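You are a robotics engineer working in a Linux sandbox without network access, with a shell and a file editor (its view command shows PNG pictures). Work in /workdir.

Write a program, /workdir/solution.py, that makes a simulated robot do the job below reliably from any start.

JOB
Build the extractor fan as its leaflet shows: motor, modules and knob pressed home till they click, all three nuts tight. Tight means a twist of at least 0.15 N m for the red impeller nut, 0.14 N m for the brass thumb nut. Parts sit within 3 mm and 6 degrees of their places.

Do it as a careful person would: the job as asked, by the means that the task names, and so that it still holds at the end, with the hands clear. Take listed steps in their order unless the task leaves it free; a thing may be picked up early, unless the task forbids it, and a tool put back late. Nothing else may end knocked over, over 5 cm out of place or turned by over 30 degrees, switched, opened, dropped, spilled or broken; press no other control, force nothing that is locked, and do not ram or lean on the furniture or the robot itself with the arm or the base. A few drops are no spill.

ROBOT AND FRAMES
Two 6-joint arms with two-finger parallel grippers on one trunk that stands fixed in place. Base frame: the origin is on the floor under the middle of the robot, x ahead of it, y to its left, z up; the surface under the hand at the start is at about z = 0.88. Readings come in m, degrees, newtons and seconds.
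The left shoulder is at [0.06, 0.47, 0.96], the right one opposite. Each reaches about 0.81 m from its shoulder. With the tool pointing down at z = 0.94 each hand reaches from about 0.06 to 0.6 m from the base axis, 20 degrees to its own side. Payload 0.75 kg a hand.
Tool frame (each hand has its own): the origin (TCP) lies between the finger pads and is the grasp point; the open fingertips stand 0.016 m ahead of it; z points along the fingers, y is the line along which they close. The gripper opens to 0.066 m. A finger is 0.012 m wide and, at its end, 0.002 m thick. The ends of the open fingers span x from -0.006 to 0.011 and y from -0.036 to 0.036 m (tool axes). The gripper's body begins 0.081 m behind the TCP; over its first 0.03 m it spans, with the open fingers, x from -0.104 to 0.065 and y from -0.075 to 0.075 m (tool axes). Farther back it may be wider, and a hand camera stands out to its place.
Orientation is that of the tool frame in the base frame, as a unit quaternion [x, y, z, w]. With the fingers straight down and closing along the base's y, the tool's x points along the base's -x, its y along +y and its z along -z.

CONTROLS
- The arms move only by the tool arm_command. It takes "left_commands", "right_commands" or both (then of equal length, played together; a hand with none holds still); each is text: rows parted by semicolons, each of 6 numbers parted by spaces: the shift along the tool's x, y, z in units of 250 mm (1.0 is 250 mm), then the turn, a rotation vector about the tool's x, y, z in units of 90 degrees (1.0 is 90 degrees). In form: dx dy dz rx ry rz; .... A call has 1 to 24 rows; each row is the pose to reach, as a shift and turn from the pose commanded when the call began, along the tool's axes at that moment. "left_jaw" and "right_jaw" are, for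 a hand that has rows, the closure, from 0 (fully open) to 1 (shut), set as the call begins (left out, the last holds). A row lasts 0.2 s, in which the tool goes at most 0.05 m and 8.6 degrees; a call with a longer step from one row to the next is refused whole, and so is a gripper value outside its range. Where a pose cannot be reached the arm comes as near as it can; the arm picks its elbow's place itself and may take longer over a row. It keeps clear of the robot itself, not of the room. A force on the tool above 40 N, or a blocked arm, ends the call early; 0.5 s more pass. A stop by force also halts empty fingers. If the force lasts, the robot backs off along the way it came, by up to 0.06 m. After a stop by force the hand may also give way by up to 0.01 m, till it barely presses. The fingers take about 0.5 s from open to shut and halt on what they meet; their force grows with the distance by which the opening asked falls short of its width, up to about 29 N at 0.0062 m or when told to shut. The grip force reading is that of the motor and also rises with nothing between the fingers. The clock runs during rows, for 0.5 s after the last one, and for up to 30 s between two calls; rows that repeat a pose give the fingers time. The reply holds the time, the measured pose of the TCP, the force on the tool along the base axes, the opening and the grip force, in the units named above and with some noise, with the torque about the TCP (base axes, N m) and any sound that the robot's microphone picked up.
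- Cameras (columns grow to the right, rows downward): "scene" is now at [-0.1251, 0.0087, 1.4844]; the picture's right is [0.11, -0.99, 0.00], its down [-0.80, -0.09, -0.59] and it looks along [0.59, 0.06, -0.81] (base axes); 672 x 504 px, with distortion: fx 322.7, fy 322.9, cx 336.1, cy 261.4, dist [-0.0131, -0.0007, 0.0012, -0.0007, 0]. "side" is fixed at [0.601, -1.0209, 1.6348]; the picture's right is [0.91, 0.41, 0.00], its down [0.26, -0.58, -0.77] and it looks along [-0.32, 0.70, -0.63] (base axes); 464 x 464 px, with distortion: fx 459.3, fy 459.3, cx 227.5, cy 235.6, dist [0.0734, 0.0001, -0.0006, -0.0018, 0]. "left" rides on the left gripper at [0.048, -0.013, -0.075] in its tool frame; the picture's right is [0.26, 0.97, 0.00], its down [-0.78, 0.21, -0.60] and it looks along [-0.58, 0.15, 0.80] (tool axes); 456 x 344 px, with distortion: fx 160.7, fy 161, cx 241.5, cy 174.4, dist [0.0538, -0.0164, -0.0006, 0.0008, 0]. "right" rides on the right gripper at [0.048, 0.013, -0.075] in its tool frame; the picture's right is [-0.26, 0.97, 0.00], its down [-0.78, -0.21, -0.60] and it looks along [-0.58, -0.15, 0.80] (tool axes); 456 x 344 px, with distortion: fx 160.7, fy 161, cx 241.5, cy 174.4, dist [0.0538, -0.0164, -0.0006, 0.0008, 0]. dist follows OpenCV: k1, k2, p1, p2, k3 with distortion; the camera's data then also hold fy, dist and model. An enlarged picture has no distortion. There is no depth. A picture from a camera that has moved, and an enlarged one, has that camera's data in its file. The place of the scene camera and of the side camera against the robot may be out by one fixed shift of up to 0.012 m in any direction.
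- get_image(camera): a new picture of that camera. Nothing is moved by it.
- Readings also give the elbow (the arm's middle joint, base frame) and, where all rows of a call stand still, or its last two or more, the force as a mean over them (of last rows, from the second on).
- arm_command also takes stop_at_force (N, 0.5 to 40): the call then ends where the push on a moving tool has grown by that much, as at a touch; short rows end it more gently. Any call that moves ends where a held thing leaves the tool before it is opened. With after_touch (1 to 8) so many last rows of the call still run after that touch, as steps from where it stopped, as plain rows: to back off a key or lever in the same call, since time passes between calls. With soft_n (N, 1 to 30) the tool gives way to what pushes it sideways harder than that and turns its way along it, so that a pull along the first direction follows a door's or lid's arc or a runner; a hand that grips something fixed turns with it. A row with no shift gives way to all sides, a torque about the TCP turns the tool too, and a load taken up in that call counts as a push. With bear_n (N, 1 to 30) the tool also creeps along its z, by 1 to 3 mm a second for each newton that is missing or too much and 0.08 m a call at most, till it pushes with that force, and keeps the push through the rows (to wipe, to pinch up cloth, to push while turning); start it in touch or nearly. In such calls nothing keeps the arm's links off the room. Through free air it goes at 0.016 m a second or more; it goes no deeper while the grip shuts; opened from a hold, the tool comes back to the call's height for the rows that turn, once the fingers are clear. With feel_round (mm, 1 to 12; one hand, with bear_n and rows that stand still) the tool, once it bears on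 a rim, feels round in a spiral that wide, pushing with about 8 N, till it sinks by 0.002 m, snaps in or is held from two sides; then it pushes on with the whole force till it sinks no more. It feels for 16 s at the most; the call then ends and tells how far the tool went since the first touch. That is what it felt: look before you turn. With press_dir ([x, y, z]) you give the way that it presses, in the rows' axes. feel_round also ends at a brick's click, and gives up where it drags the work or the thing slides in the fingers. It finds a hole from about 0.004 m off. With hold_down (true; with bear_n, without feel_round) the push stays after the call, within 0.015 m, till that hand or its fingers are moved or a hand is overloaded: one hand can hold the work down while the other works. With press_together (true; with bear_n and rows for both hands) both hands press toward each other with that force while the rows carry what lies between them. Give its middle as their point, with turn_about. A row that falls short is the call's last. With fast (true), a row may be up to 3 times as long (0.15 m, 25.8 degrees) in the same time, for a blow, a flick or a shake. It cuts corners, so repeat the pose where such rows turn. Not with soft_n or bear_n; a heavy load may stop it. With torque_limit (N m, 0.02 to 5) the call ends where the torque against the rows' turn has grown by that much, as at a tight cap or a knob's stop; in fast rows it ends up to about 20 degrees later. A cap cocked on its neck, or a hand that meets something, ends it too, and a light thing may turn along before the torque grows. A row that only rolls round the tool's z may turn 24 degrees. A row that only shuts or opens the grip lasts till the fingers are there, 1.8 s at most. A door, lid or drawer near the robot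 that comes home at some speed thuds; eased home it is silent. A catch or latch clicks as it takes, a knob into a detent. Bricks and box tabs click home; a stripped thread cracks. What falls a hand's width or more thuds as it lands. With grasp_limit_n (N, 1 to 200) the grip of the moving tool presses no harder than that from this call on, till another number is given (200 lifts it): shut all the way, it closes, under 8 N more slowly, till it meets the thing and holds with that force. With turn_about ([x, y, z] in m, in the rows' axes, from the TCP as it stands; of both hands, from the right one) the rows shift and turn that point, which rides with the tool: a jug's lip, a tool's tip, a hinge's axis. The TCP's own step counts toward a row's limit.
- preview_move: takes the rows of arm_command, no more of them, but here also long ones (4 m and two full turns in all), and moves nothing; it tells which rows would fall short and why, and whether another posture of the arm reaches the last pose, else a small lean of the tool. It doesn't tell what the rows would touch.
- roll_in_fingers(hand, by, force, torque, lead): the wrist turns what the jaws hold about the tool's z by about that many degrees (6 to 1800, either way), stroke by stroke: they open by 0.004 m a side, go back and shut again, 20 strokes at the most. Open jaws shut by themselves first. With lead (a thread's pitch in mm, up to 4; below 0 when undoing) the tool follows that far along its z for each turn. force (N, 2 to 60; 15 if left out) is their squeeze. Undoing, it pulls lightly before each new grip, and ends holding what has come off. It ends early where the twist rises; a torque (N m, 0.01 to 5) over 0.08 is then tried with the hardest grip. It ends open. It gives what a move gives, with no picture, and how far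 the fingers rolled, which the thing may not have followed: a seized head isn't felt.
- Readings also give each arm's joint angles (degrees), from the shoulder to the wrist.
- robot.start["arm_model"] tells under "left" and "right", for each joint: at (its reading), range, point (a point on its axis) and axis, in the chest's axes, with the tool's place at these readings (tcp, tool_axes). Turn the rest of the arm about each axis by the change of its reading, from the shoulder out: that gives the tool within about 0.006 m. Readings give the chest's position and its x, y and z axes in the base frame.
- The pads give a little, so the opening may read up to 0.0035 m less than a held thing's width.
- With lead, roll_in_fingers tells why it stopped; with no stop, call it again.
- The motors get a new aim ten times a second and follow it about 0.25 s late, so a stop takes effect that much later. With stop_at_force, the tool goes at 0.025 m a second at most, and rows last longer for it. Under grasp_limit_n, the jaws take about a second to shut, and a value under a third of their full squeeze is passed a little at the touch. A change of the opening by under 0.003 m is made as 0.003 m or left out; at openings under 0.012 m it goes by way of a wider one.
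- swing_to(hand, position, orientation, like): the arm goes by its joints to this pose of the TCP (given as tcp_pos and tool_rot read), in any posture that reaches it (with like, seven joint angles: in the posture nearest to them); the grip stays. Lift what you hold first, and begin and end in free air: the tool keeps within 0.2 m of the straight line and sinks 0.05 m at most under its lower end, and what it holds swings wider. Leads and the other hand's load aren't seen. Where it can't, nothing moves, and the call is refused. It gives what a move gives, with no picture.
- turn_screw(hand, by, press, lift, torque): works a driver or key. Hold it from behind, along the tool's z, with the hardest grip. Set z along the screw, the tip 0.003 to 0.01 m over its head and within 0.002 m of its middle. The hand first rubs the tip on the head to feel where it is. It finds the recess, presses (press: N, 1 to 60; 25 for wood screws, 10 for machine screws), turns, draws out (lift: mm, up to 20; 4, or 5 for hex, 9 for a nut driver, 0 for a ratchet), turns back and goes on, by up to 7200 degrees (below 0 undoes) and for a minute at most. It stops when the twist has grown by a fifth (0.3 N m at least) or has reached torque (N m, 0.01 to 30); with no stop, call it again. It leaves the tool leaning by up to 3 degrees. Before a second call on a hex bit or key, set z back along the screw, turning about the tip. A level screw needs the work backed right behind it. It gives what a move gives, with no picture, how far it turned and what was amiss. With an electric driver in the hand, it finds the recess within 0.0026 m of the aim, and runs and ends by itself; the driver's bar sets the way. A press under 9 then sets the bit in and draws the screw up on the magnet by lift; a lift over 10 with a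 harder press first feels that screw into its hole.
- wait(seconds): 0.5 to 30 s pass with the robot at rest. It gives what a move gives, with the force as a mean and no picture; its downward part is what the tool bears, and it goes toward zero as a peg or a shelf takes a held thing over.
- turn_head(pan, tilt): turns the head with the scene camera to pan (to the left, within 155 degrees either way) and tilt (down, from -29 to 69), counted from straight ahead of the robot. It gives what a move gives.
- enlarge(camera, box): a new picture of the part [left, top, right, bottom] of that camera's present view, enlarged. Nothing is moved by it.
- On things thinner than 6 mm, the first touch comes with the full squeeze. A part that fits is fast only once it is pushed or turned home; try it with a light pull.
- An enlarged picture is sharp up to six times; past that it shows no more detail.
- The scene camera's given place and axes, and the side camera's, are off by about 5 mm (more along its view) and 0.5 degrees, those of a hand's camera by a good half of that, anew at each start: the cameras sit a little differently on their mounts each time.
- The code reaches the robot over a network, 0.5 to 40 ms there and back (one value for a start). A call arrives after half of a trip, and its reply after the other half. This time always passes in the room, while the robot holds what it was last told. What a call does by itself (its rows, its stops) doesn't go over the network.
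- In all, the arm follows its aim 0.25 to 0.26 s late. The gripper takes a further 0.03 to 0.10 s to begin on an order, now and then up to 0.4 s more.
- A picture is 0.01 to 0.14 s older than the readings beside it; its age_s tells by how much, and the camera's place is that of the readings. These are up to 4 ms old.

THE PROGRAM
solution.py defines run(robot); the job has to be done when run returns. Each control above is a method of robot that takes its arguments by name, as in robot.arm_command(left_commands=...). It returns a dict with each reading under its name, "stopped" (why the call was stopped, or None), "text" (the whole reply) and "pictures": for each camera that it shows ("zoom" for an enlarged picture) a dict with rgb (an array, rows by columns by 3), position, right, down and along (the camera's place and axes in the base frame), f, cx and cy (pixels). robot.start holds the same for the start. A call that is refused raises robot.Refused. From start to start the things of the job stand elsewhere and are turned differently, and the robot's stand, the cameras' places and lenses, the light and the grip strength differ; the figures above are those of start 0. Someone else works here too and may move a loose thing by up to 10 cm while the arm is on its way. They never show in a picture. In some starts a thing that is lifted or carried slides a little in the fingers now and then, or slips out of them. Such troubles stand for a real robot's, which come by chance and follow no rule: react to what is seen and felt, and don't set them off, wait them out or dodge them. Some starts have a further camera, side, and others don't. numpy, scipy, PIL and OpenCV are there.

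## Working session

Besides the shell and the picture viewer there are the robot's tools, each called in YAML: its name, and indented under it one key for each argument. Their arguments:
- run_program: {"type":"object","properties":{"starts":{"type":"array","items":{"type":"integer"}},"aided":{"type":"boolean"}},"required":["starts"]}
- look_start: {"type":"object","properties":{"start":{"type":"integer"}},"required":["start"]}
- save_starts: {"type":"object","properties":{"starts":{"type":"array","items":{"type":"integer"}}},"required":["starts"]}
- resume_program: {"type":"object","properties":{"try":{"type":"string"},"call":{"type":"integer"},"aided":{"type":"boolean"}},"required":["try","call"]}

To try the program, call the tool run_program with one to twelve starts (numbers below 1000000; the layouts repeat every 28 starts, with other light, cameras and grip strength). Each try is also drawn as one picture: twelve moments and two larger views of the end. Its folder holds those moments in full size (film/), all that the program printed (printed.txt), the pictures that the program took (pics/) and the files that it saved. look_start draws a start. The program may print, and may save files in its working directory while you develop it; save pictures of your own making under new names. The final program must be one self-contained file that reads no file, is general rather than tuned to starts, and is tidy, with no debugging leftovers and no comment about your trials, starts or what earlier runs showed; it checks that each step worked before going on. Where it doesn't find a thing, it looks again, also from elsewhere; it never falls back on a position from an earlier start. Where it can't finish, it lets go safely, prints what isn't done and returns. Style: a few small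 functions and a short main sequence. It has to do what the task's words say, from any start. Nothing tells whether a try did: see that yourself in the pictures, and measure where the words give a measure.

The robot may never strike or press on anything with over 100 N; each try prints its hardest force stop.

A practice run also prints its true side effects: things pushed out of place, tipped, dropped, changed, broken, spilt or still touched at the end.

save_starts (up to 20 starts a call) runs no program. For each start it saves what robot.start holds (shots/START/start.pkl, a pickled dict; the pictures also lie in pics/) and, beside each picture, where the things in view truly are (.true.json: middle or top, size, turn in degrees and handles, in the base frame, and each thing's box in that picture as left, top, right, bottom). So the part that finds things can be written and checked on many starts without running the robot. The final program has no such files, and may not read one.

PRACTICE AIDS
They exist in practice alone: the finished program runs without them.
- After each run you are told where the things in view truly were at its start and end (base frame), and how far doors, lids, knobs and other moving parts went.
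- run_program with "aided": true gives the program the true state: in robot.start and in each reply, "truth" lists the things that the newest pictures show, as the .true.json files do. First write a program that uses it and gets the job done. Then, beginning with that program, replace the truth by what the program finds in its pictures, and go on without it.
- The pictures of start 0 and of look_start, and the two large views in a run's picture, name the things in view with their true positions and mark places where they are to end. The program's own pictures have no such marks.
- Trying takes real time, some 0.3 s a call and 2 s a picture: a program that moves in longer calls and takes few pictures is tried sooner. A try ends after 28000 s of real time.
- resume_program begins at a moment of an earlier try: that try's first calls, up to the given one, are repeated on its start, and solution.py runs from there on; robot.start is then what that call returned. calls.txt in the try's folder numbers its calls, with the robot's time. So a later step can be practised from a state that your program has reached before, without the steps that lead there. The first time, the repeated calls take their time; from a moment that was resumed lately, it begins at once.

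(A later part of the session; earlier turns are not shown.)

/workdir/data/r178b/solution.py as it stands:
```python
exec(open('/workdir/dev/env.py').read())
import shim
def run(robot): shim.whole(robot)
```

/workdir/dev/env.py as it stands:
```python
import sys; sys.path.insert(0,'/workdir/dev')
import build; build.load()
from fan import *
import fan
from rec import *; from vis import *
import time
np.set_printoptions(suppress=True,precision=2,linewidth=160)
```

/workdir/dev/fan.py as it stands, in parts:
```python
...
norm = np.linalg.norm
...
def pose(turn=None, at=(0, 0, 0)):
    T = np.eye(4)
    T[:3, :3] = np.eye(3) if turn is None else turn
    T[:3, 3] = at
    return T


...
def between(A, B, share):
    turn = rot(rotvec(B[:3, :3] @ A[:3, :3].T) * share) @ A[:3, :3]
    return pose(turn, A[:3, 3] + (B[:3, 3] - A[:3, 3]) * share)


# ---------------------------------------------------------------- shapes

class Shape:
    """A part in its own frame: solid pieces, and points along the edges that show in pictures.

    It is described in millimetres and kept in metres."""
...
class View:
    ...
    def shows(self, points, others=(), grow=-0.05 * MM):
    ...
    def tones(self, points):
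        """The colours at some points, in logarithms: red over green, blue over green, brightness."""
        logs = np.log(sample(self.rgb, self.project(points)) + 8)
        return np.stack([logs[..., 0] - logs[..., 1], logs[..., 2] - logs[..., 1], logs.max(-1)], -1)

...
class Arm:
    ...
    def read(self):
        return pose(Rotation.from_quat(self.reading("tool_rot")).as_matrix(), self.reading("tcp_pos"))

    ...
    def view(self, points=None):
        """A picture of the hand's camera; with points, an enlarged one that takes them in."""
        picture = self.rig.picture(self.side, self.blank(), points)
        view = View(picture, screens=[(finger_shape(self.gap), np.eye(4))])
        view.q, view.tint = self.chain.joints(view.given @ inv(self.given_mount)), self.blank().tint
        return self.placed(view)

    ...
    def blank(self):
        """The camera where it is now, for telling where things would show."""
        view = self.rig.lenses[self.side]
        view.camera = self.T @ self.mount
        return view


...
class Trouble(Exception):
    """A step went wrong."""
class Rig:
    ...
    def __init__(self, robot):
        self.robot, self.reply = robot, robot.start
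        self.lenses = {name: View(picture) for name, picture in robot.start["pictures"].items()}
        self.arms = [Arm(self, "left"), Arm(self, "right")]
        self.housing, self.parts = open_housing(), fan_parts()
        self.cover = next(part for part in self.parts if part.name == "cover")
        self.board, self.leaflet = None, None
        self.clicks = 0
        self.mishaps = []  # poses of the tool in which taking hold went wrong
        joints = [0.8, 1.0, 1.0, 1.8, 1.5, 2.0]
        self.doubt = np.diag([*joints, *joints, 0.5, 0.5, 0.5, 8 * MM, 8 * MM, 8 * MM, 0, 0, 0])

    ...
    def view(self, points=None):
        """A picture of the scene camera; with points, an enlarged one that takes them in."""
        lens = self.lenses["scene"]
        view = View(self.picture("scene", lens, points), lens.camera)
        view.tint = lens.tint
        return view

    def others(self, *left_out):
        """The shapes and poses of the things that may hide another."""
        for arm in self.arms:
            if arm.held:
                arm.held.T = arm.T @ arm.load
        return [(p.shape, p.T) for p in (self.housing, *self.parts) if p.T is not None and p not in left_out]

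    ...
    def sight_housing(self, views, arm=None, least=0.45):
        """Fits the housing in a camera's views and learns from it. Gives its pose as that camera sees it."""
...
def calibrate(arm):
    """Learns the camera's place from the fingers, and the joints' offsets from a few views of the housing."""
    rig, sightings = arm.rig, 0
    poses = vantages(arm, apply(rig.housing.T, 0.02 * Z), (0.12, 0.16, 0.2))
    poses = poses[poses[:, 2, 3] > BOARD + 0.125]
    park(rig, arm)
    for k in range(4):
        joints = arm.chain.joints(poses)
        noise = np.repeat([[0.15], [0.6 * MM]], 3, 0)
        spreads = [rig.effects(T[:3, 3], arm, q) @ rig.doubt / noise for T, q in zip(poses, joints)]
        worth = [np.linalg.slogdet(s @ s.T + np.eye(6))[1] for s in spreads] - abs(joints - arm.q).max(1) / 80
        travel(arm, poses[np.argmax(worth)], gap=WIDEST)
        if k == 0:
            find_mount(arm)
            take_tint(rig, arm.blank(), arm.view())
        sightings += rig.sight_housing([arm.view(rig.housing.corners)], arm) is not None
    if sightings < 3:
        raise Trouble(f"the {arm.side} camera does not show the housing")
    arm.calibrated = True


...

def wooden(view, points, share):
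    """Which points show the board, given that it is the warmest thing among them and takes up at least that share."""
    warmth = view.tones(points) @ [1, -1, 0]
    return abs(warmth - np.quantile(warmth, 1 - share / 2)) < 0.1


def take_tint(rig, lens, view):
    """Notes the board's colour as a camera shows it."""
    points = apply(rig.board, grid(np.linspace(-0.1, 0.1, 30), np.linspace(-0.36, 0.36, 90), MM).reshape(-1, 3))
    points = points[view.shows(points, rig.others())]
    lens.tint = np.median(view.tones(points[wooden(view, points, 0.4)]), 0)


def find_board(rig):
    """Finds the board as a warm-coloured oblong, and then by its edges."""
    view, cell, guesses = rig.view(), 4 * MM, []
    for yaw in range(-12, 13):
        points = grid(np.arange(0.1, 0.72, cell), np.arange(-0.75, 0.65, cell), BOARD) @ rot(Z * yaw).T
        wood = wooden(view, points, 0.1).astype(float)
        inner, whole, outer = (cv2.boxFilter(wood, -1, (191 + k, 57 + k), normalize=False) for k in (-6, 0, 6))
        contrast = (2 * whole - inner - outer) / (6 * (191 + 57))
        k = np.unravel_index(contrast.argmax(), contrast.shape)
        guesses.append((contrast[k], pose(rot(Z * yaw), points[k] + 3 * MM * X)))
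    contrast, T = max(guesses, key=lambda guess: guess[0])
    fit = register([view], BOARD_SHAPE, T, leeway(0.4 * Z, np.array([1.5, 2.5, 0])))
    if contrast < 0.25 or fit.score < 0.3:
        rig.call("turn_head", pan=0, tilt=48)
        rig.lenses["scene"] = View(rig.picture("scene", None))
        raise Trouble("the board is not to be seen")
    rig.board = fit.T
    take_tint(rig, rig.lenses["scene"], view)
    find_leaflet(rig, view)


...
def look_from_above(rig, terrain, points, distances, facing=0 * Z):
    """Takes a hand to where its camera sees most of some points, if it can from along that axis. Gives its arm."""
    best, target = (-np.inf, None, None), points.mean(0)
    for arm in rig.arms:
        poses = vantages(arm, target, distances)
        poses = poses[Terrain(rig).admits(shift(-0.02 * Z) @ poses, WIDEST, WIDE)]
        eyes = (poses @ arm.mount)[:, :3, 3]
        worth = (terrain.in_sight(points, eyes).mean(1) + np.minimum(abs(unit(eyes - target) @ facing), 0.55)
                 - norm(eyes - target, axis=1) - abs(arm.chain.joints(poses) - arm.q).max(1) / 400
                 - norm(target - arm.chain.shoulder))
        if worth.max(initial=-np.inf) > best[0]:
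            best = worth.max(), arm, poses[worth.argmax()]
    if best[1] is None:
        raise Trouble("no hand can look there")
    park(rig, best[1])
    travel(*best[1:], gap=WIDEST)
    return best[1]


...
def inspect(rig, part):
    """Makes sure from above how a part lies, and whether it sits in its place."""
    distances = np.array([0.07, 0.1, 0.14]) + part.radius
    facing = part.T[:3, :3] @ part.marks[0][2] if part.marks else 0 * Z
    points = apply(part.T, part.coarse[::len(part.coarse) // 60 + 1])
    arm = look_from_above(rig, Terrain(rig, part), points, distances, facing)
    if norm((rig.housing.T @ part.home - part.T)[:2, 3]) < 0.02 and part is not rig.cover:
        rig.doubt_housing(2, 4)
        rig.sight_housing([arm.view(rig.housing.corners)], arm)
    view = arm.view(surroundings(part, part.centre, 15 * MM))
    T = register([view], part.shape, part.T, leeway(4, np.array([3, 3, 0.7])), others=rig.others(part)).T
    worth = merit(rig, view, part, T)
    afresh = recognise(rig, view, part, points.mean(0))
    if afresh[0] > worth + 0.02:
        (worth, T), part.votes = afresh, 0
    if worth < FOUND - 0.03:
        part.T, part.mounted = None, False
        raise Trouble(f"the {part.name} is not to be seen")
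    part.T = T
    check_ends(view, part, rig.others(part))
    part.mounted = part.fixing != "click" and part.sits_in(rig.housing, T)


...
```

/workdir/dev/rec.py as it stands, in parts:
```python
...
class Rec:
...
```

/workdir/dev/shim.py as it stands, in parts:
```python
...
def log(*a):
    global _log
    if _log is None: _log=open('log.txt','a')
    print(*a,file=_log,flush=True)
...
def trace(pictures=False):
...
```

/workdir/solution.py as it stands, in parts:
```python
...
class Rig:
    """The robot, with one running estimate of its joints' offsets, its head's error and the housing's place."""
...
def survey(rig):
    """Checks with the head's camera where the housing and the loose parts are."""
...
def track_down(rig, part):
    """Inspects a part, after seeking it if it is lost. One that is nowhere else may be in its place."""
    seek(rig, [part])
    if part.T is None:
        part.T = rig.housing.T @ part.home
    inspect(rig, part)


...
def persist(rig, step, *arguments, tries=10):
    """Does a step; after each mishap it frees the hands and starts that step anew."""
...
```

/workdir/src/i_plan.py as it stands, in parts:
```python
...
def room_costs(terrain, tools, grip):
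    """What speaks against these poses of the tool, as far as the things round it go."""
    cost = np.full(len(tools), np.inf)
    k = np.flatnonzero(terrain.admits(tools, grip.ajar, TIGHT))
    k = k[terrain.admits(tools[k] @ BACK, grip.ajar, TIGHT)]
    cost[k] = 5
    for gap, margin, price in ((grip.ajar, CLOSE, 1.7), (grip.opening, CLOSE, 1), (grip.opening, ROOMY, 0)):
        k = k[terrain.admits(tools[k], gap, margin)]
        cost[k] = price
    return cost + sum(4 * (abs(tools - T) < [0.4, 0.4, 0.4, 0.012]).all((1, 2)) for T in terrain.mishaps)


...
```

```bash
cd /workdir && cat > /tmp/fix.py <<'EOF'
def sub(name,a,b):
    p=f'/workdir/src/{name}.py'; s=open(p).read(); assert s.count(a)==1,(name,a,s.count(a)); open(p,'w').write(s.replace(a,b))
sub('j_find','''def wooden(view, points, share):
    """Which points show the board, given that it is the warmest thing among them and takes up at least that share."""
    warmth = view.tones(points) @ [1, -1, 0]
''','''def wooden(tones, share):
    """Which tones are the board's, given that it is the warmest thing among them and takes up at least that share."""
    warmth = tones @ [1, -1, 0]
''')
sub('j_find','''def take_tint(rig, lens, view):
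    """Notes the board's colour as a camera shows it."""
''','''def board_tint(rig, views):
    """The board's colour as a camera's views show it."""
''')
sub('j_find','''    points = points[view.shows(points, rig.others())]
    lens.tint = np.median(view.tones(points[wooden(view, points, 0.4)]), 0)
''','''    tones = np.vstack([view.tones(points)[view.shows(points, rig.others())] for view in views])
    return np.median(tones[wooden(tones, 0.4)], 0)
''')
sub('j_find','wooden(view, points, 0.1)','wooden(view.tones(points), 0.1)')
sub('j_find','''    take_tint(rig, rig.lenses["scene"], view)
''','''    rig.lenses["scene"].tint = board_tint(rig, [view])
''')
sub('h_room','''    """Learns the camera's place from the fingers, and the joints' offsets from a few views of the housing."""
    rig, sightings = arm.rig, 0
''','''    """Learns the camera's place from the fingers, and the joints' offsets and its tint from a few views of the housing."""
    rig, views, sightings = arm.rig, [], 0
''')
sub('h_room','''            take_tint(rig, arm.blank(), arm.view())
        sightings += rig.sight_housing([arm.view(rig.housing.corners)], arm) is not None
''','''            views.append(arm.view())
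        views.append(arm.view(rig.housing.corners))
        sightings += rig.sight_housing(views[-1:], arm) is not None
''')
sub('h_room','''    arm.calibrated = True
''','''    arm.blank().tint = board_tint(rig, map(arm.placed, views))
    arm.calibrated = True
''')
sub('g_rig','# poses of the tool in which taking hold went wrong','# poses of the tool in which looking or taking hold went wrong')
sub('j_find','''                 - norm(target - arm.chain.shoulder))
''','''                 - norm(target - arm.chain.shoulder) - repeats(poses, rig.mishaps, 0.05))
''')
sub('j_find','''        part.T, part.mounted = None, False
        raise Trouble(f"the {part.name} is not to be seen")
''','''        part.T, part.mounted = None, False
        rig.mishaps.append(arm.T)
        raise Trouble(f"the {part.name} is not to be seen")
''')
sub('i_plan','''    return cost + sum(4 * (abs(tools - T) < [0.4, 0.4, 0.4, 0.012]).all((1, 2)) for T in terrain.mishaps)
''','''    return cost + 4 * repeats(tools, terrain.mishaps, 0.012)
''')
sub('a_geom','''    return pose(turn, A[:3, 3] + (B[:3, 3] - A[:3, 3]) * share)

''','''    return pose(turn, A[:3, 3] + (B[:3, 3] - A[:3, 3]) * share)


def repeats(poses, others, within):
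    """For each pose, how many of some others are much like it."""
    return sum((abs(poses - T) < [0.4, 0.4, 0.4, within]).all((1, 2)) for T in others)

''')
EOF
python /tmp/fix.py; sed -n 1,60p src/i_plan.py; sed -n 536,560p <(cat runs/068_start178/calls.txt) >/dev/null; grep -n "TROUBLE" -B8 -A3 runs/068_start178/log.txt | cut -c1-150
```

```text
# ---------------------------------------------------------------- choosing grips, stopovers and the housing's place

STANDOFF = 0.035
BACK = shift(-STANDOFF * Z)


def posture_costs(arm, tools, rise=0.015):
    """What speaks against these poses of the tool, as far as the arm goes."""
    cost = np.full(tools.shape[:-2], np.inf)
    level = (tools[..., 2, 2] < -0.5) & (abs(tools[..., 2, 1]) < 0.45)
    level &= norm(tools[..., :3, 3] - arm.chain.shoulder, axis=-1) < 0.76
    tools = tools[level]
    q = arm.chain.joints(tools)
    margin = np.minimum(q - Chain.LOW, Chain.HIGH - q).min(1)
    for T in (shift(rise * Z) @ tools, tools @ BACK):
        margin[margin > 0] = np.minimum(margin[margin > 0], arm.chain.margin(T[margin > 0]))
    cost[level] = (np.where(margin > 0, 1 + 3 * np.exp(-abs(margin) / 8), np.inf) + 3 * (1 + tools[:, 2, 2])
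                   + 8 * tools[:, 2, 1] ** 2 + 0.2 * (q[:, 5] / 180) ** 2 + (np.maximum(62 - q[:, 2], 0) / 12) ** 2)
    return cost


def room_costs(terrain, tools, grip):
    """What speaks against these poses of the tool, as far as the things round it go."""
    cost = np.full(len(tools), np.inf)
    k = np.flatnonzero(terrain.admits(tools, grip.ajar, TIGHT))
    k = k[terrain.admits(tools[k] @ BACK, grip.ajar, TIGHT)]
    cost[k] = 5
    for gap, margin, price in ((grip.ajar, CLOSE, 1.7), (grip.opening, CLOSE, 1), (grip.opening, ROOMY, 0)):
        k = k[terrain.admits(tools[k], gap, margin)]
        cost[k] = price
    return cost + 4 * repeats(tools, terrain.mishaps, 0.012)


def grip_costs(arm, part, grip, placements, terrain, rise=0.015):
    """For each placement of the part, what speaks against the best pose of the tool with this grip, and that pose."""
    tools = placements[:, None] @ part.spins @ grip.T
    cost = posture_costs(arm, tools, rise) + (grip.lean / 90) ** 2
    if len(placements) > 1:
        cost[cost.argsort(1).argsort(1) >= 3] = np.inf
    reached = np.isfinite(cost)
    if reached.any():
        cost[reached] += room_costs(terrain, tools[reached], grip)
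    best = cost.argmin(1)
    return cost[range(len(best)), best], tools[range(len(best)), best]


def home_costs(rig, part, holds, housings):
    """For each hold and each pose of the housing, what speaks against putting the part home."""
    terrain = Terrain(rig, part)
    costs = np.full((len(holds), len(housings)), np.inf)
    for k, (arm, grip) in enumerate(holds):
        if abs(grip.lean) <= (0 if part.fixing == "thread" else 34):
            tools = part.home @ part.spins @ grip.T
            foot_hidden = grip.lean > 12 and grip.point[2] > 20 * MM and part.fixing == "click"
            room = room_costs(terrain, rig.housing.T @ tools, grip) + (grip.lean / 20) ** 2 + 8 * foot_hidden
            tools, room = tools[np.isfinite(room)], room[np.isfinite(room)]
            posture = posture_costs(arm, housings[:, None] @ tools, part.depth + 8 * MM)
            costs[k] = (1 + (4 if part.fixing == "thread" else 2) * (posture - 1) + room).min(1, initial=np.inf)
    return costs

73-   settle [0.1 1.2 0.5] in 1
74-#113 109 look_at r motor 0.64 c0.26 n=504 at [ 220.4 -150.1  910.3] up [-1.    0.03 -0.01]
75-   settle [-0.9  0.7  1. ] in 1
76-#115 112 take_hold gap 43.0
77-#118 114 look_in_hand 0.61 n=463 gap 43.0 [ 0.3  0.1 -1.1] mm [ 0.1  0.3 -0. ] deg
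78-#121 121 look_in_hand 0.59 n=465 gap 43.0 [ 0.2  0.1 -1.1] mm [ 0.1  0.3 -0. ] deg
79-#127 127 look_at r motor 0.66 c0.16 n=509 at [244.2 162.1 918.3] up [0.01 0.   1.  ]
80-#127 127 plan motor: left lean 0 h 15 q [-59.   7. 110.  -1.  63.  16.] stop False
81:#130 134 TROUBLE look_at the motor is not where it was 0.13
82-PRINT the motor is not where it was; trying again
83-   housing None 0.73 n=1272 [ 0.1 -0.2 -0.1] mm [-0. -0. -0.] deg
84-#135 140 has_moved motor
--
306-#537 715 press 3 ((11, 16, 20),) at [288.4 -28.2 941.6] F [ -6. -12.  26.] clicks 2
307-#538 715 look_in_hand 0.68 n=135 gap 18.4 [ 2.7 -0.8  2.4] mm [-1.6 -7.   0. ] deg
308-   housing right 0.67 n=442 [0.2 1.  0.4] mm [-0.1 -0.1 -0.2] deg
309-#539 715 place_seen 0.67 [-1.7  1.8  6.4] mm [4.5 5.7 0. ] deg
310-#539 715 height_above [1.8 1.7 6.4]
311-#540   > ['heard: snap']
312-#541 717 look_in_hand 0.54 n=131 gap 18.2 [ 2.7 -1.1  2.3] mm [-1.6 -5.7  0. ] deg
313-   housing right False
314:#542 717 TROUBLE look_at_housing the housing is not where it was 0.40
315-PRINT the housing is not where it was; trying again
316-#546 722 build_on DONE capacitor real 1220 cpu 112
317-   housing None 0.69 n=1034 [-0.2 -0.7  0.1] mm [-0.   0.   0.4] deg
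```

```bash
cd /workdir && cat > dev/eyes.py <<'EOF'
exec(open('/workdir/dev/env.py').read())
import shim
def run(robot):
    robot=Rec(robot);shim.trace();fan.print=lambda *a:(shim.log('PRINT',*a),print(*a))
    rig=Rig(robot)
    try:
        fan.persist(rig,fan.get_ready,tries=3)
        for p in rig.parts:
            with suppress(Trouble): fan.persist(rig,lambda rig,p:(p.T is None and fan.survey(rig),fan.track_down(rig,p)),p,tries=3)
    except Exception:
        import traceback;shim.log(traceback.format_exc());print('CRASH',traceback.format_exc()[-250:])
EOF
cp dev/eyes.py solution.py; python -c "exec(open('/workdir/dev/env.py').read())"
```

```text
(no output)
```

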